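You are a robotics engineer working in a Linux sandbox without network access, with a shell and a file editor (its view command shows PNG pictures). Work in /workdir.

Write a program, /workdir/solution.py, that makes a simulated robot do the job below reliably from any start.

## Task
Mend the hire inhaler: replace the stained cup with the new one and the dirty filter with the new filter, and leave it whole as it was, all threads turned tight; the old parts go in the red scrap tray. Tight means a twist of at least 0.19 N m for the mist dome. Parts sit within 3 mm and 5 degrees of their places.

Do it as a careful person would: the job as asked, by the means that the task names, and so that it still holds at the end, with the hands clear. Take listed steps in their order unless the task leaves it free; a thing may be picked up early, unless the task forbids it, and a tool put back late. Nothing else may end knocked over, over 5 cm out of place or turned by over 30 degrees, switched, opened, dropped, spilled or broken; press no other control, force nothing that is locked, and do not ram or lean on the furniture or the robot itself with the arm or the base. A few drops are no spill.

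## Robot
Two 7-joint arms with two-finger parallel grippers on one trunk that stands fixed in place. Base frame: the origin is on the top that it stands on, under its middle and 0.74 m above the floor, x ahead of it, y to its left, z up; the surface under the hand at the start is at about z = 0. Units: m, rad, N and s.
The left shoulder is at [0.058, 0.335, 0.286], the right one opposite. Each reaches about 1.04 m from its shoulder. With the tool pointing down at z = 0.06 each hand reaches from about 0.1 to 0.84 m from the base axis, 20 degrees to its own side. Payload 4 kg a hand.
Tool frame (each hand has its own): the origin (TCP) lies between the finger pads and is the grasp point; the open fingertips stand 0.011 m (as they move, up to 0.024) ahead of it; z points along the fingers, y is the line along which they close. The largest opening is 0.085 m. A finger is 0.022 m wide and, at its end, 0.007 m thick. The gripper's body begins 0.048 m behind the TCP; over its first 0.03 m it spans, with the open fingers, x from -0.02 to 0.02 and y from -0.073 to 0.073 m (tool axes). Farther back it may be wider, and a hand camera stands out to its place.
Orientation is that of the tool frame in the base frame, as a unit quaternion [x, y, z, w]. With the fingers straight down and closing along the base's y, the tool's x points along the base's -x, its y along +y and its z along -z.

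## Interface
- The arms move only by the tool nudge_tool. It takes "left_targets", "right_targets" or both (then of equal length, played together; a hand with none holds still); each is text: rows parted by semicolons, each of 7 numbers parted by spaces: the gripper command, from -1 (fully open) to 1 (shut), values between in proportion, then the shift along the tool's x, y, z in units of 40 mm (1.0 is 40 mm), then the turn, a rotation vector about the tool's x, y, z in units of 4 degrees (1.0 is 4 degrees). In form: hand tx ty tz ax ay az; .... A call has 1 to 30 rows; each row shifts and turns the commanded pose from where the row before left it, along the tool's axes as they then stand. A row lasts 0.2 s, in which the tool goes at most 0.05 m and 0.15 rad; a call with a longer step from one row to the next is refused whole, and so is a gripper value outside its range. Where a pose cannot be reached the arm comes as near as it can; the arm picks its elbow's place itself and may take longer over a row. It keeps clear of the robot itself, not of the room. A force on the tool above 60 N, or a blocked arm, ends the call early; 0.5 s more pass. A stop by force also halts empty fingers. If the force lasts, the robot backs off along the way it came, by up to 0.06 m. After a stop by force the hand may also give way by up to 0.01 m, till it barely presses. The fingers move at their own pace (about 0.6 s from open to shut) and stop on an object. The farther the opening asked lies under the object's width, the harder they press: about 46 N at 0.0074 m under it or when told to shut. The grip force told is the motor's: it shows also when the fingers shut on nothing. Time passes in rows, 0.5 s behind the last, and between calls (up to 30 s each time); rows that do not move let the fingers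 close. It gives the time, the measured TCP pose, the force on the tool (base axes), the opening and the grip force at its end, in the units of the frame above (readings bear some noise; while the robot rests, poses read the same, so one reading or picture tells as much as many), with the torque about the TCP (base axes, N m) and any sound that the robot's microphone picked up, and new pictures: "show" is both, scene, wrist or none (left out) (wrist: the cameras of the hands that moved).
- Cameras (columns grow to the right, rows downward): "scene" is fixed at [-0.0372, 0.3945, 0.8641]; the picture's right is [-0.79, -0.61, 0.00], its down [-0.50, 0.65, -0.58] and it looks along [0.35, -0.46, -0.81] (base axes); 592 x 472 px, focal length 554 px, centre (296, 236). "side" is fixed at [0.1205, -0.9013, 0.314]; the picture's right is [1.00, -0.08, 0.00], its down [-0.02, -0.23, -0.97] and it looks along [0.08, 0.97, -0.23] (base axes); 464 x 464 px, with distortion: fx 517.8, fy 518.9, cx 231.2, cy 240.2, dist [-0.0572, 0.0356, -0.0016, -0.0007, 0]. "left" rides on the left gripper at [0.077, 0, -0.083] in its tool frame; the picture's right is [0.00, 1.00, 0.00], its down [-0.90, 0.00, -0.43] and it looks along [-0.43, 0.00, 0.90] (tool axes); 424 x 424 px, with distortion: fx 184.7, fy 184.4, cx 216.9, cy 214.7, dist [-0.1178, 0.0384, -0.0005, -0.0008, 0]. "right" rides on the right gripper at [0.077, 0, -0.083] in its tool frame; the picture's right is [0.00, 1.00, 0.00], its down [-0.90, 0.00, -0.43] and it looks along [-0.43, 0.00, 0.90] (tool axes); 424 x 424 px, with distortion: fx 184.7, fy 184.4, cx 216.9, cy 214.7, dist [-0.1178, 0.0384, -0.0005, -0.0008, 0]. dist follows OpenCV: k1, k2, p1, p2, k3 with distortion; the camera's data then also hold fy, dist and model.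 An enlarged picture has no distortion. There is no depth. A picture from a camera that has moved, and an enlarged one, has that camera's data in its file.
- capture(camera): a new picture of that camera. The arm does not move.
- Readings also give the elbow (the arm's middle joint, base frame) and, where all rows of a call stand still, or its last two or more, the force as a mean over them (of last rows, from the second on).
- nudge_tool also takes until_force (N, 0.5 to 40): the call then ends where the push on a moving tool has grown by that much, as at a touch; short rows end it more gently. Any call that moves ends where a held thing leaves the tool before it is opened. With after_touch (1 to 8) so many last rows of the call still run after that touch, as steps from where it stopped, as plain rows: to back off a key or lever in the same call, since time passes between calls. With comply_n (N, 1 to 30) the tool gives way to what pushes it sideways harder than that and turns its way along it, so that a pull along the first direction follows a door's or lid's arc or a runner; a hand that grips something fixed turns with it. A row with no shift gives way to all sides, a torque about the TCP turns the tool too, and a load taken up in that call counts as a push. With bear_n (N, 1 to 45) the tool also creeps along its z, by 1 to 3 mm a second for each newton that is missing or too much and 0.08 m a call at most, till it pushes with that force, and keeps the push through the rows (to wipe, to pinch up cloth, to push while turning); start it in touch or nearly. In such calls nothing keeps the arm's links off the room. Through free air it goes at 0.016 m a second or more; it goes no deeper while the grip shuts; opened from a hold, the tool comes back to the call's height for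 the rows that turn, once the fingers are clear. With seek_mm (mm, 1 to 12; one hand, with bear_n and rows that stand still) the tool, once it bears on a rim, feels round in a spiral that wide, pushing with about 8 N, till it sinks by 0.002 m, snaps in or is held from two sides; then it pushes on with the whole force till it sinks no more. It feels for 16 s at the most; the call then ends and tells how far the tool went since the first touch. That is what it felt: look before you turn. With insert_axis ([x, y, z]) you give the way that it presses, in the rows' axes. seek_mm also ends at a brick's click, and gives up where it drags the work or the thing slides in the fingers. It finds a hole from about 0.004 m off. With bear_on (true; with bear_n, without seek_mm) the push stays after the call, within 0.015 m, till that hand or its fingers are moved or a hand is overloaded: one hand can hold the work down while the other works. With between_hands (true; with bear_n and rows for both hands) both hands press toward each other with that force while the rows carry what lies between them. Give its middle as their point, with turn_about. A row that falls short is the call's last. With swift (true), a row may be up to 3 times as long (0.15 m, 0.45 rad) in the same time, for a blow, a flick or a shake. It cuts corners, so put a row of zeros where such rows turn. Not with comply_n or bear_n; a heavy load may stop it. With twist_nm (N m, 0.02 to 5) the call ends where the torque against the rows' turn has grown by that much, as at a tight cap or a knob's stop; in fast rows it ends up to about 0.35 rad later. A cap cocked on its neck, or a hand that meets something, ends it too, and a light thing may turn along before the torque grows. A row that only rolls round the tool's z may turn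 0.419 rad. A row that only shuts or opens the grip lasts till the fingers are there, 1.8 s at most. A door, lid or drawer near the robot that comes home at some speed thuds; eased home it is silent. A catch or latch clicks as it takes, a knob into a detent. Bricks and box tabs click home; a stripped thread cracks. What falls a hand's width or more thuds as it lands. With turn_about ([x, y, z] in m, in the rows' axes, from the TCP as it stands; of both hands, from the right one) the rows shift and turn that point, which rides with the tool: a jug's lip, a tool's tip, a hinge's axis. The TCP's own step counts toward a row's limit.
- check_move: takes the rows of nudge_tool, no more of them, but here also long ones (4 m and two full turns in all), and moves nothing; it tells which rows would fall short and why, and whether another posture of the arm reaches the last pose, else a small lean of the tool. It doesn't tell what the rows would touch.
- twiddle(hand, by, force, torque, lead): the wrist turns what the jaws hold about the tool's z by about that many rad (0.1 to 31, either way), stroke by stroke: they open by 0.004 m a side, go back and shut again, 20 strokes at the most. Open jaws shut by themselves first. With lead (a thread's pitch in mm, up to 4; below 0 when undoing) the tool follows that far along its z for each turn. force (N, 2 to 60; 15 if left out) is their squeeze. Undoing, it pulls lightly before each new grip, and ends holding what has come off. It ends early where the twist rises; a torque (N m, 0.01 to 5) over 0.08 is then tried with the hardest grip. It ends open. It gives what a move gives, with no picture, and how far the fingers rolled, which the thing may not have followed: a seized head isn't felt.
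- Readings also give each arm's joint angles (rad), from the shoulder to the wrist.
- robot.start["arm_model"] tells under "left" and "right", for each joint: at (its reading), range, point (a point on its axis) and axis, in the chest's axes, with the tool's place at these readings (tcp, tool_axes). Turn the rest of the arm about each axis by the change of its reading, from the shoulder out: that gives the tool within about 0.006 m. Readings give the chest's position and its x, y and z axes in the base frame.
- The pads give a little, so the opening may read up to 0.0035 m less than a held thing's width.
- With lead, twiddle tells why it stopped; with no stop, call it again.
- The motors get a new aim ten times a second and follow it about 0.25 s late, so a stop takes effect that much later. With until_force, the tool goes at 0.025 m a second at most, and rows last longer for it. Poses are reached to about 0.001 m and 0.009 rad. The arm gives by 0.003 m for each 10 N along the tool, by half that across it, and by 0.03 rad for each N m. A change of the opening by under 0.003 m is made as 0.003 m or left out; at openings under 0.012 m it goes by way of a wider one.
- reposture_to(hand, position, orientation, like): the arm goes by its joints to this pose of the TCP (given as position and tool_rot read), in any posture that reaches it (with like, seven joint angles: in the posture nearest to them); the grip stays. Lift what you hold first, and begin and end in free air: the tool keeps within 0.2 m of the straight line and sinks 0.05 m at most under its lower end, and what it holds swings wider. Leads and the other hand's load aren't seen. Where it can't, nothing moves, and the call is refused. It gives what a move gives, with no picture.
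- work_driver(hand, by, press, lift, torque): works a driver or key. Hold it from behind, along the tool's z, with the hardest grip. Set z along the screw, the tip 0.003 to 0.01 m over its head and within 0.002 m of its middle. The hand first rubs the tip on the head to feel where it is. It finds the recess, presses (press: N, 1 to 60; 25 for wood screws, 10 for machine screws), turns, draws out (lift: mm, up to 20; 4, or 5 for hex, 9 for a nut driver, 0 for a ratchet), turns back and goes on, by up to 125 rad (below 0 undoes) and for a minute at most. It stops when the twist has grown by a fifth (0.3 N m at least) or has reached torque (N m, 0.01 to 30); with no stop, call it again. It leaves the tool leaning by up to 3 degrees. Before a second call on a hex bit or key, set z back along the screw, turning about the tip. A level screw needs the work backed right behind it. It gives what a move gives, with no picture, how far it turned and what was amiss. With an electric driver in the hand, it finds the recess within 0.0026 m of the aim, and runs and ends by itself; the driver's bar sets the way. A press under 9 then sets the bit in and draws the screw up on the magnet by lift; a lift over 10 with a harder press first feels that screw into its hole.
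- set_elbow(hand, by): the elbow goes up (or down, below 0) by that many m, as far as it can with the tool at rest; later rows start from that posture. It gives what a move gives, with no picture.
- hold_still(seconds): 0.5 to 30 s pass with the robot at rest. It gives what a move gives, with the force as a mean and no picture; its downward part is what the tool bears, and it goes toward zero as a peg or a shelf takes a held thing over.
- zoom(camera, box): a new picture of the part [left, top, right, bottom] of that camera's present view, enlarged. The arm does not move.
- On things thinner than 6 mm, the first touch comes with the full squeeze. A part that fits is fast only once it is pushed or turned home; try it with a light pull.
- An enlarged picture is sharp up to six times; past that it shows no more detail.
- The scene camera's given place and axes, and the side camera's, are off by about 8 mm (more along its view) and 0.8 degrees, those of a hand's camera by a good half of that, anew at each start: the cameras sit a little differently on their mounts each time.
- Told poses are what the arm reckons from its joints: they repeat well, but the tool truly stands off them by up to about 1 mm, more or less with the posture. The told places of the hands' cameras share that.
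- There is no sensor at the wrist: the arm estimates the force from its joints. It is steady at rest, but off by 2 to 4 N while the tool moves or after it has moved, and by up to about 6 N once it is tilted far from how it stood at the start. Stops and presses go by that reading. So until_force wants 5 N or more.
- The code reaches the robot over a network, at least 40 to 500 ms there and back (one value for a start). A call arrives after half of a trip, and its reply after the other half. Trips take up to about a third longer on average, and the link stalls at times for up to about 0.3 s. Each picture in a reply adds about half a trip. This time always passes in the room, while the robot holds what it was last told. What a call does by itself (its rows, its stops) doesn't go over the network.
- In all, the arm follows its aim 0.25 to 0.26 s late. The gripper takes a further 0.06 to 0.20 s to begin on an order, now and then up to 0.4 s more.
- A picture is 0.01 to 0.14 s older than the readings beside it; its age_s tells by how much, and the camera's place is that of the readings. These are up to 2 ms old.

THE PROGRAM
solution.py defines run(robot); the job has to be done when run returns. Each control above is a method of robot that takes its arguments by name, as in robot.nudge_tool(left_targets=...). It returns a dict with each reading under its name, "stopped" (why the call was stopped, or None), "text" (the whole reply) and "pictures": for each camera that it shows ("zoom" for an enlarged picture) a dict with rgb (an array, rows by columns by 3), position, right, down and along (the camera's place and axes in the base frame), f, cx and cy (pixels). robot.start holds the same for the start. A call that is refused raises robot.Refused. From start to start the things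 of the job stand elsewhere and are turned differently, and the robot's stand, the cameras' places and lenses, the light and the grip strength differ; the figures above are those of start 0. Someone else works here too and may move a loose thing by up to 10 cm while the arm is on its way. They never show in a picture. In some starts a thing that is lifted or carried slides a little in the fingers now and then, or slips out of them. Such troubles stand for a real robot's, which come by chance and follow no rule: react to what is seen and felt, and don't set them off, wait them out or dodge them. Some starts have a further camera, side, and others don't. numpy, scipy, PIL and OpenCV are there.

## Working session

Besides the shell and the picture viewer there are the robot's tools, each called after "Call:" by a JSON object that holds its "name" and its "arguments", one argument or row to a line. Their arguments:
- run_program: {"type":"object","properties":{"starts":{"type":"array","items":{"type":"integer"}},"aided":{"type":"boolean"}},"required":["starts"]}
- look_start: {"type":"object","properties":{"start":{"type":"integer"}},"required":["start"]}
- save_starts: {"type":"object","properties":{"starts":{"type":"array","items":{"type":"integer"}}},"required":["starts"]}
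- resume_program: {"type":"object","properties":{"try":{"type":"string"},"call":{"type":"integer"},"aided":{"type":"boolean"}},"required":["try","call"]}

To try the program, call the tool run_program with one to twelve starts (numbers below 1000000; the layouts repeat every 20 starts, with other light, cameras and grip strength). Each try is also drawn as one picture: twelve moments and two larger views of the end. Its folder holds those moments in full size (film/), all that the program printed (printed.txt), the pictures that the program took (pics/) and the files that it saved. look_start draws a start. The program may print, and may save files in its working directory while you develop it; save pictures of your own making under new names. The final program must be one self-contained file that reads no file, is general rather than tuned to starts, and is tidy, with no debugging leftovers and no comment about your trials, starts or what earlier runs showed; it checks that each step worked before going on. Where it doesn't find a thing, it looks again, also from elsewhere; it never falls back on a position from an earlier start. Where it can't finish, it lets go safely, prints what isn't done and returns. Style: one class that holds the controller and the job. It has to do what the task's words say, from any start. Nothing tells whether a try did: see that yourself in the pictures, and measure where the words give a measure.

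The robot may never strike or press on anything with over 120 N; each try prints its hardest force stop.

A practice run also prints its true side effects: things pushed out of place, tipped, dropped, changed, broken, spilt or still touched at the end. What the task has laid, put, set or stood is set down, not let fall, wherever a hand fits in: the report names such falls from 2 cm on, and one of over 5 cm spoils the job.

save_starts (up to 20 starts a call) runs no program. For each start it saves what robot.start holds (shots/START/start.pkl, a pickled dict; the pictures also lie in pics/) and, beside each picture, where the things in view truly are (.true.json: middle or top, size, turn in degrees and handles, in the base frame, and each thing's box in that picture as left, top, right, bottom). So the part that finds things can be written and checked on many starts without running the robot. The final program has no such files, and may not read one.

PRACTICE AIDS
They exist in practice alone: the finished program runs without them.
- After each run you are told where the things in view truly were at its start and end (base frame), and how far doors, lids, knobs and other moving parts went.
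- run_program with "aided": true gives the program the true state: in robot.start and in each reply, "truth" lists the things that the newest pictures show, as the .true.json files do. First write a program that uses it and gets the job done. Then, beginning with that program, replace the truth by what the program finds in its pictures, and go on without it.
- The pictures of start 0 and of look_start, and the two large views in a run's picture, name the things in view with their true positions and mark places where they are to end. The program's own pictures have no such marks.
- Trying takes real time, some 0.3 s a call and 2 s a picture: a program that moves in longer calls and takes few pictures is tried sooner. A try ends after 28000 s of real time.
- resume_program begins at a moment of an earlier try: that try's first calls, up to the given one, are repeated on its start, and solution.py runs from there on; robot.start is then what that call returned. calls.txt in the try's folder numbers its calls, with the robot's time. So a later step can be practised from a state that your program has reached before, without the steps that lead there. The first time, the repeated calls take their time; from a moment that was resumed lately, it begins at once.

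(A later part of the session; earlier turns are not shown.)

```bash
cd /workdir; sed -n 420,480p src/f_job.py; cat src/c_motion.py src/d_looking.py
```

```text
            self.release(hand)
            self.check_seated(hand, name)

    def check_seated(self, hand, name):
        expected = self.parts[name]
        part = self.examine(hand, name, self.aim[hand][1])
        if not part or length(part.foot - self.seat_of(name)) > 0.003:
            self.lose(expected)
            raise RuntimeError(f"the {name} isn't seen in its place")

    def let_go(self):
        """Leaves a part that is in its seat there, stands any other on the table, and frees the hands."""
        for hand in HANDS:
            load = self.held[hand]
            if load and load.name in self.seated:
                self.relax(hand)
                self.release(hand)
                continue
            if self.touching[hand] and not load:
                self.set_jaws(hand, min(self.opening(hand) + 0.008, WIDEST))
            if self.tcp(hand)[2] < 0.13:
                self.rise(hand, 0.04, 0.01)
            if load:
                self.park(hand)

    def unload(self):
        """Sets what a hand still holds down right below it."""
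        for hand in HANDS:
            if self.held[hand]:
                self.lower(hand, 0.0, 6)
                self.release(hand)

    def attempt(self, step, times, remedies=()):
        for _ in range(times):
            try:
                step()
                return True
            except RuntimeError as trouble:
                print(f"Trouble: {trouble}.")
                any(self.attempt(remedy, 3) for remedy in remedies)
        return False

    def mend(self):
        steps = [("finding the inhaler, the tray and the new parts", self.survey),
                 ("taking the mist dome off", self.take_dome_off),
                 ("putting the stained cup in the tray", lambda: self.scrap(OLD_CUP)),
                 ("taking the filter cap off", self.take_cap_off),
                 ("fitting the new cup", lambda: self.install(NEW_CUP)),
                 ("screwing the mist dome on", self.put_dome_on),
                 ("putting the dirty filter in the tray", lambda: self.scrap(OLD_FILTER)),
                 ("fitting the new filter", lambda: self.install(NEW_FILTER)),
                 ("pressing the filter cap on", self.put_cap_on),
                 ("a last look at the dirty filter", lambda: self.check_scrap(OLD_FILTER)),
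                 ("a last look at the stained cup", lambda: self.check_scrap(OLD_CUP))]
        while steps and self.attempt(steps[0][1], 8, (self.let_go, self.unload)):
            steps.pop(0)
        for hand in HANDS:
            self.attempt(lambda: self.withdraw(hand), 2)
        print("Not done: " + "; ".join(words for words, _ in steps) + "." if steps else "The inhaler is mended.")


class InhalerMender:
    """Drives the two arms and does the repair. A step that goes wrong raises RuntimeError and is begun anew."""

    def __init__(self, robot):
        self.robot = robot
        self.readings = dict(robot.start)
        self.sounds = []
        self.asked = {hand: WIDEST for hand in HANDS}
        self.aim = {hand: (self.tcp(hand), self.axes(hand)) for hand in HANDS}
        self.held = {hand: None for hand in HANDS}
        self.touching = {hand: False for hand in HANDS}
        self.mount_errors, self.table_tints = {}, {}
        self.dead_ends = {hand: [] for hand in HANDS}
        self.rounds = 0
        self.parts, self.last_seen = {}, {}
        self.seated, self.fallen = {DOME, CAP, OLD_CUP, OLD_FILTER}, set()
        self.inhaler = self.tray = self.leaflet = self.overview = self.clutter = None

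    # ---- Talking to the robot ----

    def call(self, control, **arguments):
        try:
            reply = getattr(self.robot, control)(**arguments)
        except self.robot.Refused as refusal:
            raise RuntimeError(f"the robot refused {control}: {refusal}") from refusal
        self.readings.update(reply)
        self.sounds += re.findall("snap|pop", " ".join(re.findall("heard:.*", reply["text"])))
        return reply

    def tcp(self, hand):
        return np.array(self.readings[hand + "_position"])

    def axes(self, hand):
        return Rotation.from_quat(self.readings[hand + "_tool_rot"]).as_matrix()

    def opening(self, hand):
        return self.readings[hand + "_opening"]

    def force(self, hand):
        return np.array(self.readings[hand + "_ft_force"])

    def twist(self, hand):
        return self.readings[hand + "_torque"][2]

    def holds(self, hand, width):
        return self.opening(hand) > self.asked[hand] + 0.002 and abs(self.opening(hand) - width) < 0.006

    def rows(self, hand, tcps, axes):
        """The rows that lead from the commanded pose through the given poses."""
        grip = np.clip(1 - 2 * self.asked[hand] / WIDEST, -1, 1)
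        rows, (last_tcp, last_axes) = [], self.aim[hand]
        for tcp, turned in zip(tcps, axes):
            shift = (tcp - last_tcp) @ last_axes / 0.04
            turn = Rotation.from_matrix(last_axes.T @ turned).as_rotvec(degrees=True) / 4
            rows.append(" ".join(f"{value:.5f}" for value in (grip, *shift, *turn)))
            last_tcp, last_axes = tcp, turned
        return rows

    def reckon(self, hand, doubt=0.0):
        """Draws the reckoned command toward the measured pose, which scatters round it by half a millimetre."""
        tcp, axes = self.aim[hand]
        turn = Rotation.from_matrix(self.axes(hand).T @ axes).as_rotvec()
        self.aim[hand] = (self.tcp(hand) + np.clip(doubt * (tcp - self.tcp(hand)), -0.0006, 0.0006),
                          self.axes(hand) @ Rotation.from_rotvec(doubt * turn).as_matrix())

    def follow(self, hand, tcps, axes, **options):
        """Goes through poses, one to a row, and tells whether it got to the last."""
        rows, way, stopped = self.rows(hand, tcps, axes), tcps[-1] - self.aim[hand][0], False
        while rows and not stopped:
            reply = self.call("nudge_tool", **{hand + "_targets": ";".join(rows[:30])}, **options)
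            rows, stopped = rows[30:], reply["stopped"] or "out of reach" in reply["text"]
        self.aim[hand] = tcps[-1], axes[-1]
        if stopped and "on the row's line" in reply["text"] and "until_force" in options:
            self.aim[hand] = tcps[-1] + dot(self.tcp(hand) - tcps[-1], unit(way)) * unit(way), axes[-1]
        elif stopped or "bear_n" in options:
            self.reckon(hand)
        elif not self.touching[hand]:
            self.reckon(hand, np.clip(1 - length(way) / 0.3, 0.3, 0.7))
        load = self.held[hand]
        if load and (not self.holds(hand, load.width) or "left the tool" in reply["text"]):
            self.held[hand] = None
            self.fallen |= {load.name} - self.seated
            self.lose(in_room(load, self.tcp(hand), self.axes(hand)))
            raise RuntimeError(f"the {load.name} slipped out of the fingers")
        return not stopped

    def in_reach(self, hand, tcps, axes):
        rows = ";".join(self.rows(hand, tcps, axes))
        return "fall short" not in self.call("check_move", **{hand + "_targets": rows})["text"]

    def line(self, hand, tcp, axes=None, step=0.02):
        start, start_axes = self.aim[hand]
        turn = np.zeros(3) if axes is None else Rotation.from_matrix(start_axes.T @ axes).as_rotvec()
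        count = int(max(length(tcp - start) / step, length(turn) / 0.12) - 1e-6) + 1
        shares = np.arange(1, count + 1)[:, None] / count
        return start + shares * (tcp - start), start_axes @ Rotation.from_rotvec(shares * turn).as_matrix()

    def move(self, hand, tcp, axes=None, step=0.02, **options):
        return self.follow(hand, *self.line(hand, tcp, axes, step), **options)

    def rise(self, hand, by, step=0.02):
        self.touching[hand] = False
        self.move(hand, self.aim[hand][0] + by * UP, None, step)

    def stay(self, hand, rows, **options):
        tcp, axes = self.aim[hand]
        return self.follow(hand, [tcp] * rows, [axes] * rows, **options)

    def set_jaws(self, hand, opening):
        self.asked[hand] = opening
        self.stay(hand, 1)

    def gives_way(self, hand, force):
        """Pushes down with about that force, and tells whether the hand sank."""
        before = self.tcp(hand)[2]
        self.move(hand, np.append(self.aim[hand][0][:2], before - force * GIVE), step=0.002)
        return before - self.tcp(hand)[2] > 0.45 * force * GIVE

    def comes_off(self, hand, most):
        """Pulls up harder and harder, up to that force, and tells whether the part in the fingers came along."""
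        before, (tcp, axes) = self.tcp(hand)[2], self.aim[hand]
        for lift in np.arange(0.002, most * GIVE + 0.009, 0.0015):
            self.move(hand, tcp + lift * UP, axes, 0.001)
            if self.tcp(hand)[2] > before + 0.003 and self.force(hand)[2] > -6:
                return True
            if self.force(hand)[2] < -most:
                break
        self.move(hand, self.aim[hand][0] + self.force(hand)[2] * GIVE * UP, axes, 0.002)
        return False

    def ease(self, hand):
        """Takes the push off the hand."""
        if self.tcp(hand)[2] > self.aim[hand][0][2] + 0.001:
            self.move(hand, np.append(self.aim[hand][0][:2], self.tcp(hand)[2]), step=0.002)

    def lower(self, hand, height, push=7):
        """Feels its way straight down to a height, and tells how far above it the hand was held up."""
        self.touching[hand] = True
        for _ in range(4):
            arrived = self.move(hand, np.append(self.aim[hand][0][:2], height), step=0.004, until_force=push)
            if arrived or self.tcp(hand)[2] < height + 0.0035 or not self.gives_way(hand, push + 4):
                break
        self.ease(hand)
        return self.tcp(hand)[2] - height

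    # ---- Keeping clear ----

    def gap(self, hand, points, ignore=()):
        """Distance from points to the nearest thing that this hand could meet."""
        other = OTHER[hand]
        gaps = [trunk_gap(points) - 0.004, arm_gap(points, other, *rest_pose(other), elbow_up(other, *rest_pose(other)).elbow)]
        if "table" not in ignore:
            gaps.append(points[..., 2] + 0.003)
        if "other arm" not in ignore:
            gaps.append(arm_gap(points, other, self.tcp(other), self.axes(other), np.array(self.readings[other + "_elbow"])))
        if self.inhaler and "inhaler" not in ignore:
            gaps.append(box_gap(to_local(self.inhaler, points) - BODY_HALF[2] * UP, BODY_HALF - 0.004) - 0.004)
        if self.inhaler and "seats" not in ignore:
            local = to_local(self.inhaler, points)
            gaps += [cylinder_gap(local, seat.at, UP, seat.radius - 0.0015, 0, seat.height) for seat in (BUILD[WELL], BUILD[SOCKET])]
        if self.tray:
            local = to_local(self.tray, points) - TRAY_HALF[2] * UP
            gaps.append(np.maximum(box_gap(local, TRAY_HALF), -box_gap(local[..., :2], TRAY_HALF[:2] - 0.006)))
        if self.leaflet:
            gaps.append(leaflet_gap(to_local(self.leaflet, points)) - 0.005)
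        if self.clutter is not None and "clutter" not in ignore:
            gaps.append(np.maximum(in_cells(self.clutter, points), points[..., 2] - CLUTTER_TOP))
        return np.min(gaps + [part_gap(points, part) for name, part in self.parts.items() if name not in ignore], axis=0)

    def clearance(self, hand, tcps, axes, opening, load=None, ignore=()):
        """The free space round the hand, its load and the forearm, for each of some poses."""
        balls = hand_balls(opening)
        if load:
            balls = np.vstack([balls, load_balls(load)])
        arm = elbow_up(hand, tcps, axes)
        forearm = arm.wrist[:, None] + np.array([0.25, 0.5, 0.75, 1.0])[:, None] * (arm.elbow - arm.wrist)[:, None]
        radii = np.append(balls[:, 3], [0.055] * 4)
        return (self.gap(hand, np.concatenate([carried(balls, tcps, axes), forearm], 1), ignore) - radii).min(1)

    def own_clearance(self, hand, tcps, axes):
        return self.clearance(hand, tcps, axes, max(self.opening(hand), self.asked[hand]), self.held[hand])

    def misgiving(self, hand, tcps, axes):
        """A cost for poses like those to which the hand has found no way before."""
        return sum(np.exp(-(length(tcps - tcp) / 0.15) ** 2 - ((axes - turned) ** 2).sum((-2, -1)) / 0.5) for tcp, turned in self.dead_ends[hand])

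    def awkwardness(self, hand, tcps, axes, opening, ignore=()):
        """A cost for working at each of some poses, infinite where the hand doesn't fit or reach."""
        stops = (tcps, tcps + 0.05 * UP)
        free = np.minimum(*(self.clearance(hand, stop, axes, opening, None, (*ignore, "other arm")) for stop in stops))
        low, high = (elbow_up(hand, stop, axes) for stop in stops)
        room = np.minimum(low.room, high.room)
        cost = (100 * np.maximum(0.02 - free, 0) + 3 * np.maximum(0.3 - room, 0) + 2 * np.maximum(0.4 - low.flex, 0)
                + 4 * np.maximum(length((tcps - SHOULDER[hand])[:, :2]) - 0.5, 0) + 10 * self.misgiving(hand, tcps, axes)
                + 2 * np.arccos(np.minimum(-axes[:, 2, 2], 1)) + 0.05 * abs(low.joints[:, 6]))
        return np.where((free > 0.002) & (room > 0), cost, np.inf)

    def clear_routes(self, hand, tcp, axes):
        """Routes by way of two stops that touch nothing: the short and roomy ones first, then the narrow ones."""
        ends = np.array([stance_of(hand, self.tcp(hand), self.axes(hand)), stance_of(hand, tcp, axes)])
        rolled = -SIDE[hand] * self.readings[hand + "_joint angles"][6]
        ends[0, 2] = rolled + wrap(ends[0, 2] - rolled)
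        end_tcps, end_axes = pose_of(hand, ends)
        end_free = self.own_clearance(hand, end_tcps, end_axes) - 0.002
        end_arm = elbow_up(hand, end_tcps, end_axes)
        least_room, least_flex = min(0.0, *end_arm.room - 0.01), min(0.3, *end_arm.flex * 0.7)

        def passable(start, end, count, wanted):
            tcps, turned = pose_of(hand, np.linspace(start, end, count))
            arm, wanted = elbow_up(hand, tcps, turned), np.minimum(wanted, (end_free + 0.1 * length(tcps[:, None] - end_tcps)).min(1))
            return arm.room.min() > least_room and arm.flex.min() > least_flex and all(self.own_clearance(hand, tcps, turned) > wanted)

        stops = ends[:, None] + DETOURS
        leaving, arriving = pose_of(hand, stops)[0]
        leg, lowest = leaving[:, None] - arriving, np.minimum.outer(leaving[:, 2], arriving[:, 2])
        detours = abs(DETOURS) @ [2, 1, 0.2, 0.5, 1]
        for wanted in (0.018, 0.005):
            costs = length(leg) + np.add.outer(detours, detours) + 20 * length(leg[..., :2]) * np.maximum(0.15 - lowest, 0)
            for _ in range(200):
                first, last = np.unravel_index(costs.argmin(), costs.shape)
                stances = np.array([ends[0], stops[0, first], stops[1, last], ends[1]])
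                if costs[first, last] == np.inf:
                    break
                costs[first] += 0.02 if passable(*stances[:2], 12, wanted) else np.inf
                costs[:, last] += 0.02 if passable(*stances[2:], 12, wanted) else np.inf
                if costs[first, last] < np.inf and passable(*stances[1:3], 40, wanted):
                    tcps, turned = pose_of(hand, np.linspace(stances[:-1], stances[1:], 30, axis=1).reshape(-1, 5))
                    tcps[0], turned[0], tcps[-1], turned[-1] = *self.aim[hand], tcp, axes
                    yield tcps, turned
                costs[first, last] = np.inf

    def travel(self, hand, tcp, axes):
        """Takes the hand to a pose by a clear route; where none is in reach, it mends the arm's posture and tries again."""
        self.touching[hand] = False
        for tries in range(3):
            if tries == 2 and self.resting(OTHER[hand]) and not self.resting(hand):
                self.unfold(hand)
            elif tries:
                self.call("set_elbow", hand=hand, by=0.2)
                self.reckon(hand)
            for _, (tcps, turned) in zip(range(8), self.clear_routes(hand, tcp, axes)):
                if self.in_reach(hand, *paced(tcps, turned, 30)):
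                    if self.follow(hand, *paced(tcps, turned)):
                        return
                    break
        self.dead_ends[hand].append((tcp, axes))
        raise RuntimeError(f"the {hand} hand finds no clear way")

    def unfold(self, hand):
        """Brings the arm, high over everything, to its rest pose with the elbow on top."""
        tcp, axes = rest_pose(hand)
        self.rise(hand, 0.37 - self.tcp(hand)[2], 0.04)
        self.call("reposture_to", hand=hand, position=(tcp + 0.03 * UP).tolist(),
                  orientation=Rotation.from_matrix(axes).as_quat().tolist(), like=elbow_up(hand, tcp, axes).joints.tolist())
        self.reckon(hand)
        self.move(hand, tcp, axes)

    def resting(self, hand):
        return length(self.tcp(hand) - rest_pose(hand)[0]) < 0.04

    def withdraw(self, hand):
        if not self.resting(hand):
            self.travel(hand, *rest_pose(hand))
            angles = self.readings[hand + "_joint angles"]
            if abs(angles[2]) > 0.35 or angles[5] < 0:
                self.unfold(hand)

    # ---- Looking ----

    def lens(self, hand, picture):
        """A picture's camera, with its place corrected by what is known of how it sits on its mount."""
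        told = np.array(picture["position"]), np.column_stack([picture["right"], picture["down"], picture["along"]])
        view = Record(hand=hand, told=told, rgb=picture["rgb"], dist=picture.get("dist", np.zeros(5)),
                      centre=np.array([picture["cx"], picture["cy"]]), focal=np.array([picture["f"], picture.get("fy", picture["f"])]),
                      tcp=self.tcp(hand), tool=self.axes(hand), table=self.table_tints.get(hand))
        return remount(view, self.mount_errors.get(hand, np.zeros(6)))

    def picture(self, hand, points=None, margin=0.0):
        """A picture from the hand's camera: the whole of it, or the part round some points enlarged."""
        if points is None:
            return self.lens(hand, self.call("capture", camera=hand)["pictures"][hand])
        start = self.robot.start
        first = self.lens(hand, start["pictures"][hand])
        points = (np.atleast_2d(points)[:, None] + margin * rim(UP, 8)).reshape(-1, 3)
        as_at_start = Rotation.from_quat(start[hand + "_tool_rot"]).apply((points - self.tcp(hand)) @ self.axes(hand))
        pixels = project(first, start[hand + "_position"] + as_at_start)
        whole = np.array(first.rgb.shape[1::-1])
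        size = int(np.clip(np.ptp(pixels, axis=0).max(), whole.min() / 6, whole.min()))
        corner = np.clip((pixels.min(0) + pixels.max(0) - size) / 2, 0, whole - size).astype(int)
        return self.lens(hand, self.call("zoom", camera=hand, box=[*corner.tolist(), *(corner + size).tolist()])["pictures"]["zoom"])

    def vantage(self, hand, point, options, slope=0.0, lowest=0.0):
        """The pose, with the first axes that will do, from which the camera sees a point best: near, and that far from the vertical."""
        slants, distances = pairs(np.radians(np.arange(-12.0, 29.0, 4.0)), np.arange(0.13, 0.45, 0.02))
        rays, places = np.column_stack([-np.sin(slants), 0 * slants, np.cos(slants)]), []
        for rank, axes in enumerate(options):
            tcps = point - (CAMERA_AT + distances[:, None] * rays) @ axes.T
            turned = np.broadcast_to(axes, (len(tcps), 3, 3))
            sight = self.gap(hand, point - np.linspace(0.04, 0.12, 9)[:, None, None] * rays @ axes.T, ("clutter",)).min(0)
            cost = (0.015 * rank + distances + 0.2 * abs(slants + yaw_and_lean(axes)[1] - slope) + 10 * np.maximum(0.015 - sight, 0)
                    + 30 * np.maximum(0.015 - self.own_clearance(hand, tcps, turned), 0) + 30 * np.maximum(lowest - tcps[:, 2], 0)
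                    + 20 * np.maximum(0.03 - elbow_up(hand, tcps, turned).room, 0) + 0.5 * self.misgiving(hand, tcps, turned))
            places.append(Record(cost=cost.min(), tcp=tcps[cost.argmin()], axes=axes))
            if cost.min() < 0.25:
                break
        return min(places, key=lambda place: place.cost)

    def peer(self, hand, points, axes, margin):
        """A close view of some points from above, with the hand turned as given if it can be."""
        points, (yaw, lean) = np.atleast_2d(points), yaw_and_lean(axes)
        options = tool_axes(*pairs(yaw + np.array([0, -0.5, 0.5]), [np.clip(lean, -0.3, 0.3), 0.0, -0.2, 0.2]))
        place = self.vantage(hand, np.append(points[:, :2].mean(0), points[:, 2].max()), options)
        self.travel(hand, place.tcp, place.axes)
        return self.picture(hand, points, margin)

    def handiest(self, point):
        """Makes way for the hand that has the most freedom over a point, and tells which it is."""
        hand = min(HANDS, key=lambda hand: abs(length((point - SHOULDER[hand])[:2]) - 0.46) + 0.03 * self.resting(hand))
        self.withdraw(OTHER[hand])
        return hand

    def walk_round(self, point, margin):
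        """Slanting views of a point from three sides, with the fingers higher than any part can stand."""
        hand, views = self.handiest(point), []
        for side in bearing_of(hand, point) + np.array([-2.0, 0.0, 2.0]):
            options = tool_axes(*pairs(side + np.array([0, -0.3, 0.3, -0.6, 0.6, -1.0, 1.0]), [0.35, 0.1, -0.15]))
            place = self.vantage(hand, point + 0.02 * UP, options, 0.65, 0.175)
            if place.cost < 0.8:
                self.travel(hand, place.tcp, place.axes)
                views.append(self.picture(hand, point, margin))
        return views

    def overlook(self, hand):
        """Pictures of the table from several places high above it, which differ from one time to the next."""
        self.withdraw(OTHER[hand])
        views = []
        for x, y in ((0.47, 0.44), (0.62, 0.1), (0.36, 0.06), (0.16, -0.16)):
            eye = np.array([x, y * SIDE[hand], 0.41])
            axes = tool_axes(bearing_of(hand, eye), -0.2)
            stance = stance_of(hand, eye - axes @ CAMERA_AT, axes) + np.sin(2.0 * self.rounds) * np.array([0, 0.06, -0.3, 0, 0])
            self.travel(hand, *pose_of(hand, stance))
            if self.asked[hand] < WIDEST:
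                self.set_jaws(hand, WIDEST)
            views.append(self.picture(hand))
        tint = self.table_tints.setdefault(hand, table_tint(views))
        for view in views:
            view.table = tint
        return views
```

```bash
cd /workdir; cat src/e_finding.py src/b_vision.py src/b_wide.py
```

```text
    # ---- Finding things ----

    def survey(self):
        for hand in HANDS:
            self.unfold(hand)
        self.look_over(NEW_CUP, NEW_FILTER)
        for hand in sorted(HANDS, key=self.resting):
            self.calibrate(hand)
        for view in self.overview:
            remount(view, self.mount_errors[view.hand])
        self.take_stock(NEW_CUP, NEW_FILTER)

    def look_over(self, *names):
        self.overview = [view for hand in sorted(HANDS, key=self.resting) for view in self.overlook(hand)]
        self.rounds += 1
        self.take_stock(*names)

    def take_stock(self, *names):
        """Finds the large things and the named parts in the pictures from above."""
        inhaler, tray, leaflet = (locate(self.overview, pattern) for pattern in (INHALER_PATTERN, TRAY_PATTERN, LEAFLET_PATTERN))
        if inhaler.match < 0.3 or tray.match < 0.2:
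            raise RuntimeError("the inhaler or the tray is not to be seen")
        if not self.inhaler or length(inhaler.at - self.inhaler.at) + 0.06 * abs(wrap(inhaler.yaw - self.inhaler.yaw)) > 0.009:
            self.place_inhaler(inhaler.at, inhaler.yaw)
        self.tray, self.leaflet = tray, leaflet if leaflet.match > 0.2 else None
        for name in names:
            for spot in self.sightings(name)[:1]:
                self.parts[name] = standing(name, spot)
        self.map_clutter()

    def map_clutter(self):
        """Maps the distance to whatever else hides the table before the robot, be it low or tall."""
        floor = ROOM[:, :, :1]
        known = (self.gap(HANDS[0], floor + 0.01 * UP, ("table", "clutter")) < 0.025) | (self.level(floor) > 0) | (floor[..., 0] < 0.06)
        bare = shown(self.overview, "table", ROOM[:, :, :3]).max(2, keepdims=True) > 0.4
        self.clutter = ndimage.distance_transform_edt(known | bare | (ROOM[..., 2] > 0.07) & self.nothing_tall(floor)) * CELL - 0.025

    def nothing_tall(self, spots):
        """Whether the table shows through the air over each of some spots."""
        air = spots[..., None, :] * [1, 1, 0] + np.linspace(0.045, 0.135, 10)[:, None] * UP
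        clear = shown(self.overview, "table", air.reshape(len(air), -1, 3)).reshape(air.shape[:-1]) > 0.4
        return (clear.sum(-1) > 1) | (self.level(spots) > 0)

    def level(self, points):
        """The height of what a thing would rest on at some points."""
        return sum(height * (box_gap(to_local(frame, points)[..., :2], half[:2]) < 0)
                   for frame, half, height in ((self.inhaler, BODY_HALF, BODY_TOP), (self.tray, TRAY_HALF, TRAY_FLOOR)))

    def beneath(self, points):
        return points * [1, 1, 0] + self.level(points)[..., None] * UP

    def seat_of(self, name):
        return to_base(self.inhaler, BUILD[BUILD[name].seat].at + BUILD[name].sits * UP)

    def place_inhaler(self, at, yaw):
        self.inhaler = Record(at=at * [1, 1, 0], yaw=yaw)
        self.parts.update({name: standing(name, self.seat_of(name)) for name in self.seated})

    def align(self, seat, point):
        """Corrects the inhaler's pose by where one of its seats is seen."""
        span = point - self.seat_of(DOME)
        turned = Record(at=np.zeros(3), yaw=self.inhaler.yaw if seat == WELL else np.arctan2(span[1], span[0]))
        self.place_inhaler(point - to_base(turned, BUILD[seat].at), turned.yaw)

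    def calibrate(self, hand):
        """Finds how the hand's camera sits on its mount, from views of the cap and the mouthpiece from all sides."""
        self.withdraw(OTHER[hand])
        marks = self.parts[CAP], self.parts[DOME]
        tops = np.array([top_of(mark) for mark in marks])
        above, aside = np.append(tops.mean(0)[:2], 0.19), 0.05 * heading(self.inhaler.yaw)
        bearing, looks = bearing_of(hand, above), []
        for shift, roll in ((0.07 * UP + aside, -1.2), (0, -2.3), (0, -0.8), (0, 0.8), (0.07 * UP - aside, 1.2), (0, 2.3)):
            self.travel(hand, above + shift, tool_axes(bearing + roll, 0.0))
            view = self.picture(hand, tops, 0.035)
            looks += [(view, 0), (view, 1)]
        looks += [(self.peer(hand, tops[0], tool_axes(bearing + roll, 0.0), 0.04), 0) for roll in (2.1, 0.0, -2.1)]
        sightings = [(view, index, project(view, top_of(fit([view], marks[index], 0.016)))) for view, index in looks]
        error, (cap, dome), misses = mount_error(sightings, tops)
        if np.percentile(misses, 75) > 0.001 or abs(length(cap - dome) - length(BUILD[SOCKET].at - BUILD[WELL].at)) > 0.003:
            raise RuntimeError(f"the {hand} camera's views of the inhaler don't agree")
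        self.mount_errors[hand] = error
        self.align(WELL, np.append(dome, 0))
        self.align(SOCKET, np.append(cap, 0))

    def sightings(self, name):
        """Places where something of a part's size hides the ground in every picture from above, the likeliest first."""
        build, step = BUILD[name], 0.004
        spots = self.beneath(lattice(np.arange(-0.14, 0.8, step), np.arange(-0.65, 0.65, step), [0.0])[:, :, 0])
        points, size = spots + 0.012 * UP, build.radius / step
        grounds = [(colour, spots[..., 2] == level) for colour, level in (("table", 0), ("red", TRAY_FLOOR), ("white", BODY_TOP))]
        in_one, in_most = (sum(count(self.overview, colour, points) * where for colour, where in grounds) for count in (shown, votes))
        unknown = ndimage.grey_opening((1 - in_one) * (self.gap(HANDS[0], points, (name, "table", "clutter")) > 0.002), 3)
        fullness = ndimage.gaussian_filter(unknown, 0.7 * size) - 2 * ndimage.gaussian_filter(unknown, 2.5 * size)
        hue = ndimage.gaussian_filter(votes(self.overview, build.colour, points), 0.5 * size)
        merit = fullness * (0.3 + hue) * np.minimum(ndimage.gaussian_filter(in_most, 2.5 * size) / 0.45, 1)
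        peaks = (fullness == ndimage.maximum_filter(fullness, 11)) & (merit > 0.05) & self.nothing_tall(spots)
        return list(spots[peaks][np.argsort(-merit[peaks])])

    def likely_poses(self, name, spot, reach):
        """A spread of the poses in which a part may have come to rest near a spot: on an end, on its side or askew."""
        chance, count = np.random.default_rng(self.rounds), 60000
        kinds = chance.choice(4, count, p=[0.1, 0.05, 0.45, 0.4])
        rises = np.choose(kinds, [1, -1, np.cos(DOME_TILT) * (name == DOME), chance.uniform(-1, 1, count)])[:, None]
        axes = rises * UP + np.sqrt(1 - rises ** 2) * heading(chance.uniform(-np.pi, np.pi, count))
        points = self.beneath(spot + chance.uniform(-reach, reach, (count, 3)))
        points[:, 2] += (points[:, 2] > 0) * np.maximum(chance.uniform(-0.03, 0.04, count), 0)
        return resting_on(name, points, axes)

    def find(self, name):
        """A part as last seen. If it is lost, looks where its colour shows, in its seat, where it was and on the inhaler."""
        if name in self.parts:
            return self.parts[name]
        self.look_over(name)
        build = BUILD[name]
        sighted = [(spot, 0.025) for spot in self.sightings(name)[:3]]
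        unsighted = [self.last_seen[name]] if name in self.last_seen else []
        unsighted += [to_base(self.inhaler, np.array([along, 0, 0])) for along in (0.055, -0.055)]
        self.parts.pop(name, None)
        for spot, reach in sighted[:1] + [(self.seat_of(name), 0.02)] + sighted[1:] + [(spot, 0.06) for spot in unsighted]:
            views = self.walk_round(self.beneath(spot) + 0.5 * build.height * UP, reach + 0.6 * build.height + 0.01)
            part = views and fit(views, self.likely_poses(name, spot, reach), 0.0005, 0.01)
            if part and part.match > (0.7 if name in FILTERS else 0.88) and colour_share(views, part) > 0.13:
                self.note(part)
                self.map_clutter()
                return self.parts[name]
        raise RuntimeError(f"the {name} is not to be found")

    def note(self, part):
        """Keeps a part's pose, set straight where it nearly is so, and whether it is in its seat."""
        name, axis = part.name, np.sign(part.axis[2]) * UP if abs(part.axis[2]) > np.cos(0.1) else part.axis
        if name in FILTERS and axis[2] < 0:
            axis = -axis
        centre = (part.foot + top_of(part)) / 2
        part = Record(name=name, foot=centre - BUILD[name].height / 2 * axis, axis=axis)
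        off, settled = part.foot - self.seat_of(name), resting_on(name, self.beneath(centre), axis)
        if axis[2] == 1 and length(off[:2]) < 0.008 and abs(off[2]) < BUILD[name].proud + 0.001:
            self.seated.add(name)
        elif length(settled.foot - part.foot) < 0.004:
            part = settled
        self.parts[name] = part

    def lose(self, part):
        self.parts.pop(part.name, None)
        self.seated.discard(part.name)
        self.last_seen[part.name] = middle(part)

    def recognise(self, view, name, reach):
        """Finds a part in a view, near where it is thought to be; else it counts as lost."""
        part = fit([view], self.parts[name], reach, 0.2, slides=(1, 1, 0), turns=UP)
        self.parts[name] = part
        if part.match < 0.55:
            self.lose(part)
        return self.parts.get(name)

    def examine(self, hand, name, axes):
        part = self.parts[name]
        return self.recognise(self.peer(hand, [part.foot, top_of(part)], axes, BUILD[name].radius + 0.025), name, 0.012)

    def measure_load(self, hand):
        """Looks how far the held part has slid in the fingers. The pads squash a filter to an oval."""
        tcp, axes = self.tcp(hand), self.axes(hand)
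        part = in_room(self.held[hand], tcp, axes)
        view = self.picture(hand, [part.foot, top_of(part)], BUILD[part.name].radius + 0.01)
        squash = axes @ np.diag([1, 0.75 if part.name in FILTERS else 1, 1]) @ axes.T
        view.position, view.axes = tcp + np.linalg.solve(squash, view.position - tcp), squash @ view.axes
        found = fit([view], part, 0.008, slides=UP)
        if found.match < 0.3:
            raise RuntimeError(f"the {part.name} sits askew in the fingers")
        self.held[hand] = in_tool(found, tcp, axes, self.held[hand].width)

    def measure_seat(self, hand, name, axes):
        seat = standing(name, to_base(self.inhaler, BUILD[name].at))
        found = fit([self.peer(hand, top_of(seat), axes, 0.045)], seat, 0.012, slides=(1, 1, 0))
        if found.match < 0.5:
            self.miss(hand, "inhaler")
        self.align(name, found.foot)

    def measure_tray(self, hand, axes):
        tray = locate([self.peer(hand, self.tray.at + 0.13 * UP, axes, 0.07)], TRAY_PATTERN)
        if tray.match < 0.35:
            self.miss(hand, "tray")
        self.tray = tray

    def miss(self, hand, thing):
        """Frees the hand and looks for a large thing that has gone from its place."""
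        if self.held[hand]:
            self.park(hand)
        self.look_over()
        raise RuntimeError(f"the {thing} was not where it had been")

    def is_bare(self, hand, placing):
        view = self.peer(hand, placing.spot + 0.04 * UP, placing.axes, 0.06)
        points = placing.spot + np.linspace(0.005, 0.05, 10)[:, None, None] * rim(UP, 36)
        return np.mean(sample(1 - likeness(view, "table"), project(view, points)) > 0.9) < 0.02


def project(view, points):
    """Picture coordinates of points, with the middle of the first pixel at (0, 0)."""
    local = (points - view.position) @ view.axes
    x, y = np.moveaxis(local[..., :2] / np.maximum(local[..., 2:], 0.01), -1, 0)
    k1, k2, p1, p2, k3 = view.dist
    square = np.minimum(x * x + y * y, 4.0)
    scale = 1 + square * (k1 + square * (k2 + square * k3))
    bent = [x * scale + 2 * p1 * x * y + p2 * (square + 2 * x * x), y * scale + p1 * (square + 2 * y * y) + 2 * p2 * x * y]
    return view.centre + view.focal * np.stack(bent, -1) - 0.5


def remount(view, error):
    """Puts a view's camera off its told place by a shift and a turn, both in its own axes."""
    position, axes = view.told
    view.position, view.axes = position + axes @ error[:3], axes @ Rotation.from_rotvec(error[3:]).as_matrix()
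    return view


def edge_field(rgb):
    """Each pixel's edge as a vector at twice the angle of its normal, and near unit length where the edge is clear."""
    image = cv2.GaussianBlur(np.log(rgb.astype(np.float32) + 20), (0, 0), 1.2)
    grey = image.mean(-1, keepdims=True)
    down, right = np.gradient(np.dstack([grey, 1.5 * (image - grey)]), axis=(0, 1))
    field = ((right + 1j * down) ** 2).sum(-1)
    field *= (abs(field) / 0.02 ** 2) ** 0.15 / (abs(field) + 0.004 ** 2)
    return np.dstack([field.real, field.imag]).astype(np.float32)


def sample(image, pixels):
    """An image's values at picture coordinates, and 0 outside it."""
    grid = pixels.reshape(-1, pixels.shape[-2], 2).astype(np.float32)
    return cv2.remap(image, grid, None, cv2.INTER_LINEAR).reshape(pixels.shape[:-1] + image.shape[2:])


def outline(build, feet, axes, eye):
    """Short strokes along the edges of a round thing in many poses: their middles, and their spans (0 if hidden)."""
    along = dot(eye - feet, axes)[:, None]
    toward = eye - feet - along * axes
    away, toward = length(toward)[:, None], unit(toward)[:, None]
    feet, axes, across = feet[:, None], axes[:, None], np.cross(axes[:, None], toward)
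    angles = np.linspace(-np.pi, np.pi, 40, endpoint=False)[:, None]
    middles, spans = [], []
    for radius, level, side, end in build.rings:
        seen = (side * (away * np.cos(angles.T) - radius) > 0) | (end * (along - level) > 0)
        middles.append(feet + level * axes + radius * (np.cos(angles) * toward + np.sin(angles) * across))
        spans.append(seen[..., None] * 2 * np.pi * radius / len(angles) * (np.cos(angles) * across - np.sin(angles) * toward))
    for radius, low, high in build.solids:
        cos = np.minimum(radius / away, 1)[..., None]
        for side in (-1, 1):
            middles.append(feet + np.linspace(low, high, 17)[1::2, None] * axes + radius * (cos * toward + side * np.sqrt(1 - cos ** 2) * across))
            spans.append(np.repeat((cos < 1) * (high - low) / 8 * axes, 8, axis=1))
    return np.concatenate(middles, 1), np.concatenate(spans, 1)


def edge_match(view, field, build, feet, axes):
    """For each pose of a round thing, the share of its outline that runs along edges of the picture."""
    middles, spans = outline(build, feet, axes, view.position)
    pixels = project(view, middles)
    right, down = np.moveaxis(project(view, middles + 0.01 * spans) - pixels, -1, 0)
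    sizes = np.hypot(right, down) + 1e-9
    normals = np.stack([down ** 2 - right ** 2, -2 * right * down], -1) / sizes[..., None]
    return dot(sample(field, pixels), normals).sum(1) / sizes.sum(1)


def fit(views, guess, reach, swing=0.0, slides=(1, 1, 1), turns=(1, 1, 1)):
    """The pose near one guess or many that suits the views best, found by sliding along and turning about the given axes."""
    build, chance = BUILD[guess.name], np.random.default_rng(0)
    fields = [edge_field(view.rgb) for view in views]
    axes = np.atleast_2d(guess.axis)
    centres = guess.foot + build.height / 2 * axes
    count, turning = max(2400, len(axes)), swing > 0
    for blur in np.geomspace(0.0016, 0.0001, 9):
        centres, axes = (np.repeat(values, count // len(values), axis=0) for values in (centres, axes))
        centres = centres + chance.uniform(-reach, reach, centres.shape) * slides
        axes = Rotation.from_rotvec(chance.uniform(-swing, swing, axes.shape) * turns).apply(axes)
        feet, matches = centres - build.height / 2 * axes, np.zeros(len(axes))
        for view, field in zip(views, fields):
            field = cv2.GaussianBlur(field, (0, 0), blur * view.focal[0] / length(centres[0] - view.position))
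            for some in np.array_split(np.arange(len(axes)), len(axes) // 600 + 1):
                matches[some] += edge_match(view, field, build, feet[some], axes[some]) / len(views)
        count = max(count // 4, 600)
        best = np.argsort(-matches)[:count // 20]
        centres, axes = centres[best], axes[best]
        reach, swing = 1.5 * blur, turning * 3 * blur / build.height
    return Record(name=guess.name, foot=feet[best[0]], axis=axes[0], match=matches[best[0]])


def mount_error(sightings, tops):
    """The camera's error that makes sightings (view, index, pixel) of some tops agree, their places, and the misses left."""
    def misses(unknown):
        places = np.column_stack([unknown[6:].reshape(-1, 2), tops[:, 2]])
        return np.array([(project(remount(view, unknown[:6]), places[index]) - pixel) * length(places[index] - view.position) / view.focal
                         for view, index, pixel in sightings])

    best = least_squares(lambda unknown: np.append(misses(unknown) / 0.0004, unknown[:6] / np.repeat([0.005, 0.008], 3)),
                         np.append(np.zeros(6), tops[:, :2]), loss="soft_l1", x_scale=0.001).x
    return best[:6], best[6:].reshape(-1, 2), length(misses(best))


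# Colours: how far the logarithms of red to green, blue to green and brightness lie from the table's, and their spreads.
COLOURS = {"table": [(0, 0, -0.1), (0.04, 0.04, 1.0)], "white": [(-0.075, 0.145, 0.2), (0.06, 0.07, 0.6)],
           "dark": [(-0.06, 0.12, -0.75), (0.09, 0.09, 0.45)], "blue": [(-0.48, 0.42, -0.2), (0.27, 0.2, 1.5)],
           "red": [(0.72, 0.1, -0.1), (0.35, 0.18, 1.5)], "green": [(-0.6, -0.22, -0.7), (0.4, 0.28, 1.5)],
           "brown": [(0.15, -0.28, -0.8), (0.16, 0.2, 1.5)]}


def lattice(*values):
    return np.stack(np.meshgrid(*values, indexing="ij"), -1)


CELL = 0.01
ROOM = lattice(np.arange(-0.14, 0.81, CELL), np.arange(-0.65, 0.66, CELL), np.arange(0.005, 0.28, CELL))


def in_cells(volume, points):
    """The values, between the room's cells, at some points."""
    return ndimage.map_coordinates(volume, np.moveaxis(points - ROOM[0, 0, 0], -1, 0) / CELL, order=1, mode="nearest")


def tints(rgb):
    red, green, blue = logs = np.log(cv2.GaussianBlur(rgb.astype(np.float32), (0, 0), 0.8) + 4).transpose(2, 0, 1)
    return np.dstack([red - green, blue - green, logs.max(0) - np.percentile(logs.max(0), 68)])


def table_tint(views):
    """The colour that prevails on the table before the robot."""
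    spots = lattice(np.arange(0.0, 0.45, 0.01), np.arange(-0.45, 0.45, 0.01), [0.0]).reshape(-1, 3)
    seen = np.vstack([sample(tints(view.rgb), project(view, spots)) for view in views])
    seen = seen[seen.any(1) & (seen[:, 2] > -0.6)] * [1, 1, 0]
    return np.median(seen[length(seen - np.median(seen, axis=0)) < 0.06], axis=0)


def likeness(view, colour):
    centre, spread = COLOURS[colour]
    return np.exp(-length((tints(view.rgb) - view.table - centre) / spread) ** 4).astype(np.float32)


def votes(views, colour, points):
    """For each point, the share of the views that show a colour there, of those in which no finger hides it."""
    ayes, voters = 0.0, 0.06 * len(views)
    for view in views:
        free = ndimage.minimum_filter(tints(view.rgb)[..., 2], 9) > -1.1
        free[:max(int(project(view, view.tcp + view.tool @ [0.015, 0, 0.026])[1]), 0)] = True
        seen = sample(np.dstack([likeness(view, colour) * free, free]), project(view, points))
        ayes, voters = ayes + seen[..., 0], voters + seen[..., 1]
    return ayes / voters


def border(half_x, half_y, level):
    """Points along the sides of a level rectangle."""
    steps = np.linspace(-0.9, 0.9, 5)
    square = np.vstack([lattice(steps, [-1, 1], [1]).reshape(-1, 3), lattice([-1, 1], steps, [1]).reshape(-1, 3)])
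    return square * [half_x, half_y, level]


def leaflet_border(beyond):
    flat = border(LEAFLET_HALF[0] + beyond, LEAFLET_HALF[1] + beyond, 0) + [0, LEAFLET_HALF[1], 0]
    return Rotation.from_euler("x", np.pi / 2 - LEAFLET_LEAN).apply(flat) + [0, 0.005, 0]


# Patterns of the large things: points where a colour is wanted, or with a weight below 0, is not.
INHALER_PATTERN = [("white", border(0.098, 0.058, 0.045), 0.7), ("white", border(0.113, 0.073, 0.045), -0.7),
                   ("blue", BUILD[WELL].at + 0.025 * rim(UP, 12) + 0.06 * UP, 0.6), ("blue", BUILD[SOCKET].at + [[0, 0, 0.075]], 0.2)]
TRAY_PATTERN = [("red", border(0.069, 0.049, 0.024), 1.0), ("red", border(0.081, 0.061, 0.028), -1.0)]
LEAFLET_PATTERN = [("white", leaflet_border(-0.01), 0.7), ("white", leaflet_border(-0.07), 0.3), ("white", leaflet_border(0.012), -0.7)]


def locate(views, pattern):
    """The place and yaw at which a large thing's pattern suits the views best."""
    volumes = {colour: votes(views, colour, ROOM) ** 2 for colour in {entry[0] for entry in pattern}}
    poses = lattice(np.arange(0.0, 0.75, 0.02), np.arange(-0.56, 0.57, 0.02), YAWS).reshape(-1, 3)
    chance = np.random.default_rng(0)
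    for reach in np.geomspace(0.02, 0.001, 9):
        at, ahead, aside = (values[:, None] for values in (poses * [1, 1, 0], heading(poses[:, 2]), heading(poses[:, 2] + np.pi / 2)))
        matches = sum(weight * in_cells(volumes[colour], at + points[:, :1] * ahead + points[:, 1:2] * aside + points * UP).mean(1)
                      for colour, points, weight in pattern)
        best = poses[np.argsort(-matches)[:100]]
        poses = np.repeat(best, 40, axis=0) + chance.uniform(-reach, reach, (4000, 3)) * [1, 1, 7]
    return Record(at=best[0] * [1, 1, 0], yaw=best[0, 2], match=matches.max())


def shown(views, colour, points):
    """For each point, how well the view that suits best shows a colour there."""
    return np.max([sample(ndimage.minimum_filter(likeness(view, colour), 3), project(view, points)) for view in views], axis=0)


def colour_share(views, part):
    """How much of a band round a part has its colour, on the side that is turned to each of some views."""
    build, round_it, shares = BUILD[part.name], rim(part.axis, 24), []
    levels = np.linspace(0.003, 0.013, 5) + (part.name != DOME) * (build.height - 0.015)
    for view in views:
        facing = round_it[np.argsort(round_it @ (part.foot - view.position))[:7]]
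        points = part.foot + levels[:, None, None] * part.axis + 0.95 * build.radius * facing
        shares.append(sample(likeness(view, build.colour), project(view, points)))
    return np.mean(shares)
```

```bash
cd /workdir; cat dev/log.py dev/real.py dev/drop.py dev/ed.py dev/views.py; ls runs | tail -14
```

```text
np.set_printoptions(precision=4,suppress=True,linewidth=200)
import time,pickle,copy,traceback,builtins
LOG=open('log.txt','w')
def log(*a): builtins.print(*a,file=LOG,flush=True)
def print(*a): builtins.print(*a); log('##',*a)
class Logged(InhalerMender):
    def __init__(s,robot):
        super().__init__(robot); s.truth={}; s.take(robot.start); s.t0=time.time(); s.n=0; s.views=[]; s.fresh=[]
    def take(s,r):
        if r.get('pictures'):
            s.fresh=[t['name'] for t in r.get('truth') or []]
            for t in r.get('truth') or []:
                if t['name']!='leaflet' or np.hypot(*t['centre'][:2])<0.78: s.truth[t['name']]=t
    def call(s,control,**a):
        s.n+=1
        r=super().call(control,**a); s.take(r)
        h=a.get('hand') or ('left' if 'left_targets' in a else 'right' if 'right_targets' in a else None)
        extra=[l for l in r['text'].split('\n') if not l.startswith(('t:','left_','right_','chest')) and 'joints allow' not in l]
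        who='/'.join(f.name for f in traceback.extract_stack()[:-1] if f.name in dir(InhalerMender) and f.name not in('mend','attempt','follow','move','call','stay'))
        if control=='check_move':
            if 'fall short' in r['text']: log(s.n,'   check',who,extra)
        elif h:
            y,l=np.degrees(yaw_and_lean(s.axes(h)))
            o={k:v for k,v in a.items() if not k.endswith('targets') and k not in('hand','position','orientation','like','insert_axis')}
            log(f"{s.n} {who} t={r['t']:.0f} {h[0]} p={s.tcp(h)} y={y:.1f} l={l:.1f} F={r[h+'_ft_force']} T={r[h+'_torque']} o={s.opening(h)} gf={r[h+'_gripper_force']} q={np.round(r[h+'_joint angles'],1).tolist()} {o or ''} {extra or ''}")
        return r
    def picture(s,hand,points=None,margin=0.0):
        v=super().picture(hand,points,margin)
        who='/'.join(f.name for f in traceback.extract_stack()[:-1] if f.name in dir(s) and f.name not in('mend','attempt'))
        v.index=len(s.views); v.load=s.held[hand]
        s.views.append(copy.deepcopy(dict(view=v,who=who,n=s.n,points=points,truth={k:s.truth[k] for k in s.truth},fresh=s.fresh,parts=s.parts,seated=s.seated,inhaler=s.inhaler,tray=s.tray,about=getattr(s,'about',None))))
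        log(s.n,'   picture',len(s.views)-1,who)
        return v
    def finish(s):
        pickle.dump(s.views,open('views.pkl','wb')); print('REAL',round(time.time()-s.t0),'CPU',round(time.process_time()))


_fit,_locate,_share,_mount=fit,locate,colour_share,mount_error
ME=[]
def fit(views,guess,*a,**k):
    f=_fit(views,guess,*a,**k); s=ME[0]; who=traceback.extract_stack()[-2].name
    if who in('calibrate','<listcomp>'): return f
    who=traceback.extract_stack()[-3].name+'/'+who; n=f.name; t=s.truth.get(n); err=None
    if t and n in s.fresh: err=((f.foot+(0.028 if n==DOME else BUILD[n].height/2)*f.axis-t['centre'])@views[0].tool*1e3).round(1).tolist(),t['tilt']
    if n in(WELL,SOCKET) and 'hire inhaler' in s.fresh:
        t=s.truth['hire inhaler']; err=((f.foot-to_base(Record(at=np.array([*t['centre'][:2],0.]),yaw=np.radians(t['yaw'])),BUILD[n].at))@views[0].tool*1e3).round(1).tolist()
    log('   FIT',who,n,'m=%.2f'%f.match,'moved',((f.foot-guess.foot)@views[0].tool*1e3).round(1).tolist() if np.ndim(guess.foot)==1 else f.foot,'tilt',round(np.degrees(np.arccos(np.clip(f.axis[2],-1,1)))),'err',err)
    return f
def locate(views,p):
    f=_locate(views,p); log('   LOCATE',f.at,round(np.degrees(f.yaw)),round(f.match,2)); return f
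def colour_share(v,p):
    c=_share(v,p); log('   SHARE',round(c,2)); return c
def mount_error(a,b):
    e,xy,m=_mount(a,b); log('   CAL',(e*1e3).round(1).tolist(),xy.ravel(),(np.percentile(m,[50,75,100])*1e3).round(2)); return e,xy,m
class Real(Logged):
    pass
def run(robot):
    s=Real(robot); ME.append(s)
    try: s.mend()
    except Exception: print(traceback.format_exc()[-200:]); log(traceback.format_exc())
    s.finish()


class Real(Logged):
    """Drops parts on purpose, to practise the recovery."""
    def __init__(s,robot):
        super().__init__(robot)
        s.rng=np.random.default_rng(int(abs(robot.start['left_position'][0])*1e4)+int(robot.start['pictures']['left']['rgb'].sum())%1000)
        s.todo=list(s.rng.choice(DROPS,NDROP,replace=False)); print('DROPS',[str(x) for x in s.todo])
    def follow(s,hand,tcps,axes,**o):
        load=s.held[hand]
        if load and load.name in s.todo and traceback.extract_stack()[-2].name=='travel' and len(tcps)>2:
            s.todo.remove(load.name); k=int(s.rng.integers(1,len(tcps)-1))
            super().follow(hand,tcps[:k],axes[:k]); was=s.asked[hand]; s.held[hand]=None
            s.asked[hand]=min(WIDEST,2*BUILD[load.name].radius+0.01)
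            super().follow(hand,[tcps[k]]*2,[axes[k]]*2); log('## DROP',load.name,s.tcp(hand))
            s.asked[hand]=was; s.held[hand]=load
            return super().follow(hand,[tcps[k]]*3,[axes[k]]*3)
        return super().follow(hand,tcps,axes,**o)
    def find(s,name):
        lost=name not in s.parts
        try: return super().find(name)
        finally:
            if lost:
                t=s.truth.get(name); p=s.parts.get(name)
                log('## FOUND',name,p and ((p.foot+(0.028 if name==DOME else BUILD[name].height/2)*p.axis).round(3),p.axis.round(2)),'true',t and (t['centre'],t['tilt']))
DROPS=[DOME,CAP,OLD_CUP,NEW_CUP,OLD_FILTER,NEW_FILTER]; NDROP=4
def sub(p,a,b,c=1):
    s=open(p).read(); assert a in s,(p,a); open(p,'w').write(s.replace(a,b) if c==0 else s.replace(a,b,c))
def block(p,a,b,new):
    s=open(p).read(); i=s.index(a); j=s.index(b,i) if b else len(s); open(p,'w').write(s[:i]+new+s[j:])
A,P,VI,W,C,D,E,F=['/workdir/src/'+n for n in('a_geometry.py','b_parts.py','b_vision.py','b_wide.py','c_motion.py','d_looking.py','e_finding.py','f_job.py')]
import sys,pickle,glob,numpy as np,cv2
def load(run):
    V=pickle.load(open(glob.glob(f'/workdir/runs/{run}/views.pkl')[0],'rb'))
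    T={h:table_tint([v['view'] for v in V if 'overlook' in v['who'] and v['view'].hand==h][:4]) for h in HANDS}
    for v in V: v['view'].table=T[v['view'].hand]
    return V
def mont(ims,cols,size,out,labels=None):
    rows=(len(ims)+cols-1)//cols; M=np.zeros((rows*size,cols*size,3),np.uint8)
    for i,im in enumerate(ims):
        if im.ndim==2: im=np.dstack([im]*3)
        t=cv2.resize(np.ascontiguousarray(im.astype(np.uint8)),(size,size),interpolation=cv2.INTER_AREA)
        if labels: cv2.putText(t,str(labels[i]),(3,12),0,0.4,(0,0,0),2); cv2.putText(t,str(labels[i]),(3,12),0,0.4,(255,255,0),1)
        M[i//cols*size:(i//cols+1)*size,i%cols*size:(i%cols+1)*size]=t
    cv2.imwrite(out,M[...,::-1])
import os
def lib():
    src=''.join(open(f).read() for f in sorted(glob.glob('/workdir/src/*.py')))
    open(f'/tmp/lib_{os.getpid()}.py','w').write(src); sys.path.insert(0,'/tmp')
    m=__import__(f'lib_{os.getpid()}'); np.set_printoptions(precision=2,suppress=True,linewidth=200)
    return {k:v for k,v in vars(m).items() if not k.startswith('__')}
globals().update(lib())
RUNS=[os.path.basename(os.path.dirname(f)) for f in sorted(glob.glob('/workdir/runs/02[0-2]_*/views.pkl'))]
def true_part(v,n):
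    t=v['truth'][n]; return Record(name=n,foot=np.array([*t['centre'][:2],t['foot_top_z'][0]]),axis=UP)
def draw(view,parts,im=None,col=(255,0,255)):
    im=view.rgb.copy() if im is None else im
    for p in parts:
        m,s=outline(BUILD[p.name],p.foot[None],p.axis[None],view.position)
        for q in project(view,m[0][length(s[0])>0]): cv2.circle(im,tuple((q*8).round().astype(int).tolist()),10,col,-1,cv2.LINE_AA,3)
    return im
def cal(run):
    V=load(run); C=pickle.load(open('/tmp/cal.pkl','rb')).get(run)
    for v in V:
        if C: remount(v['view'],C[v['view'].hand])
    return V
def inhaler(v):
    t=v['truth']['hire inhaler']; return Record(at=np.array([*t['centre'][:2],0.]),yaw=np.radians(t['yaw']))
def frame(v,n):
    t=v['truth'][n]; f=Record(at=np.array([*t['centre'][:2],0.]),yaw=np.radians(t['yaw']))
    if n=='leaflet': f.at=to_base(f,np.array([0,-0.0965,0]))
    return f
def stub(views):
    start=pickle.load(open('/workdir/shots/0/start.pkl','rb'))
    s=InhalerMender(Record(start=start)); s.overview=views; return s
025_start107
025_start108
025_start109
025_start111
026_start100
026_start101
026_start103
026_start104
026_start105
026_start106
026_start108
026_start109
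026_start110
026_start111
```

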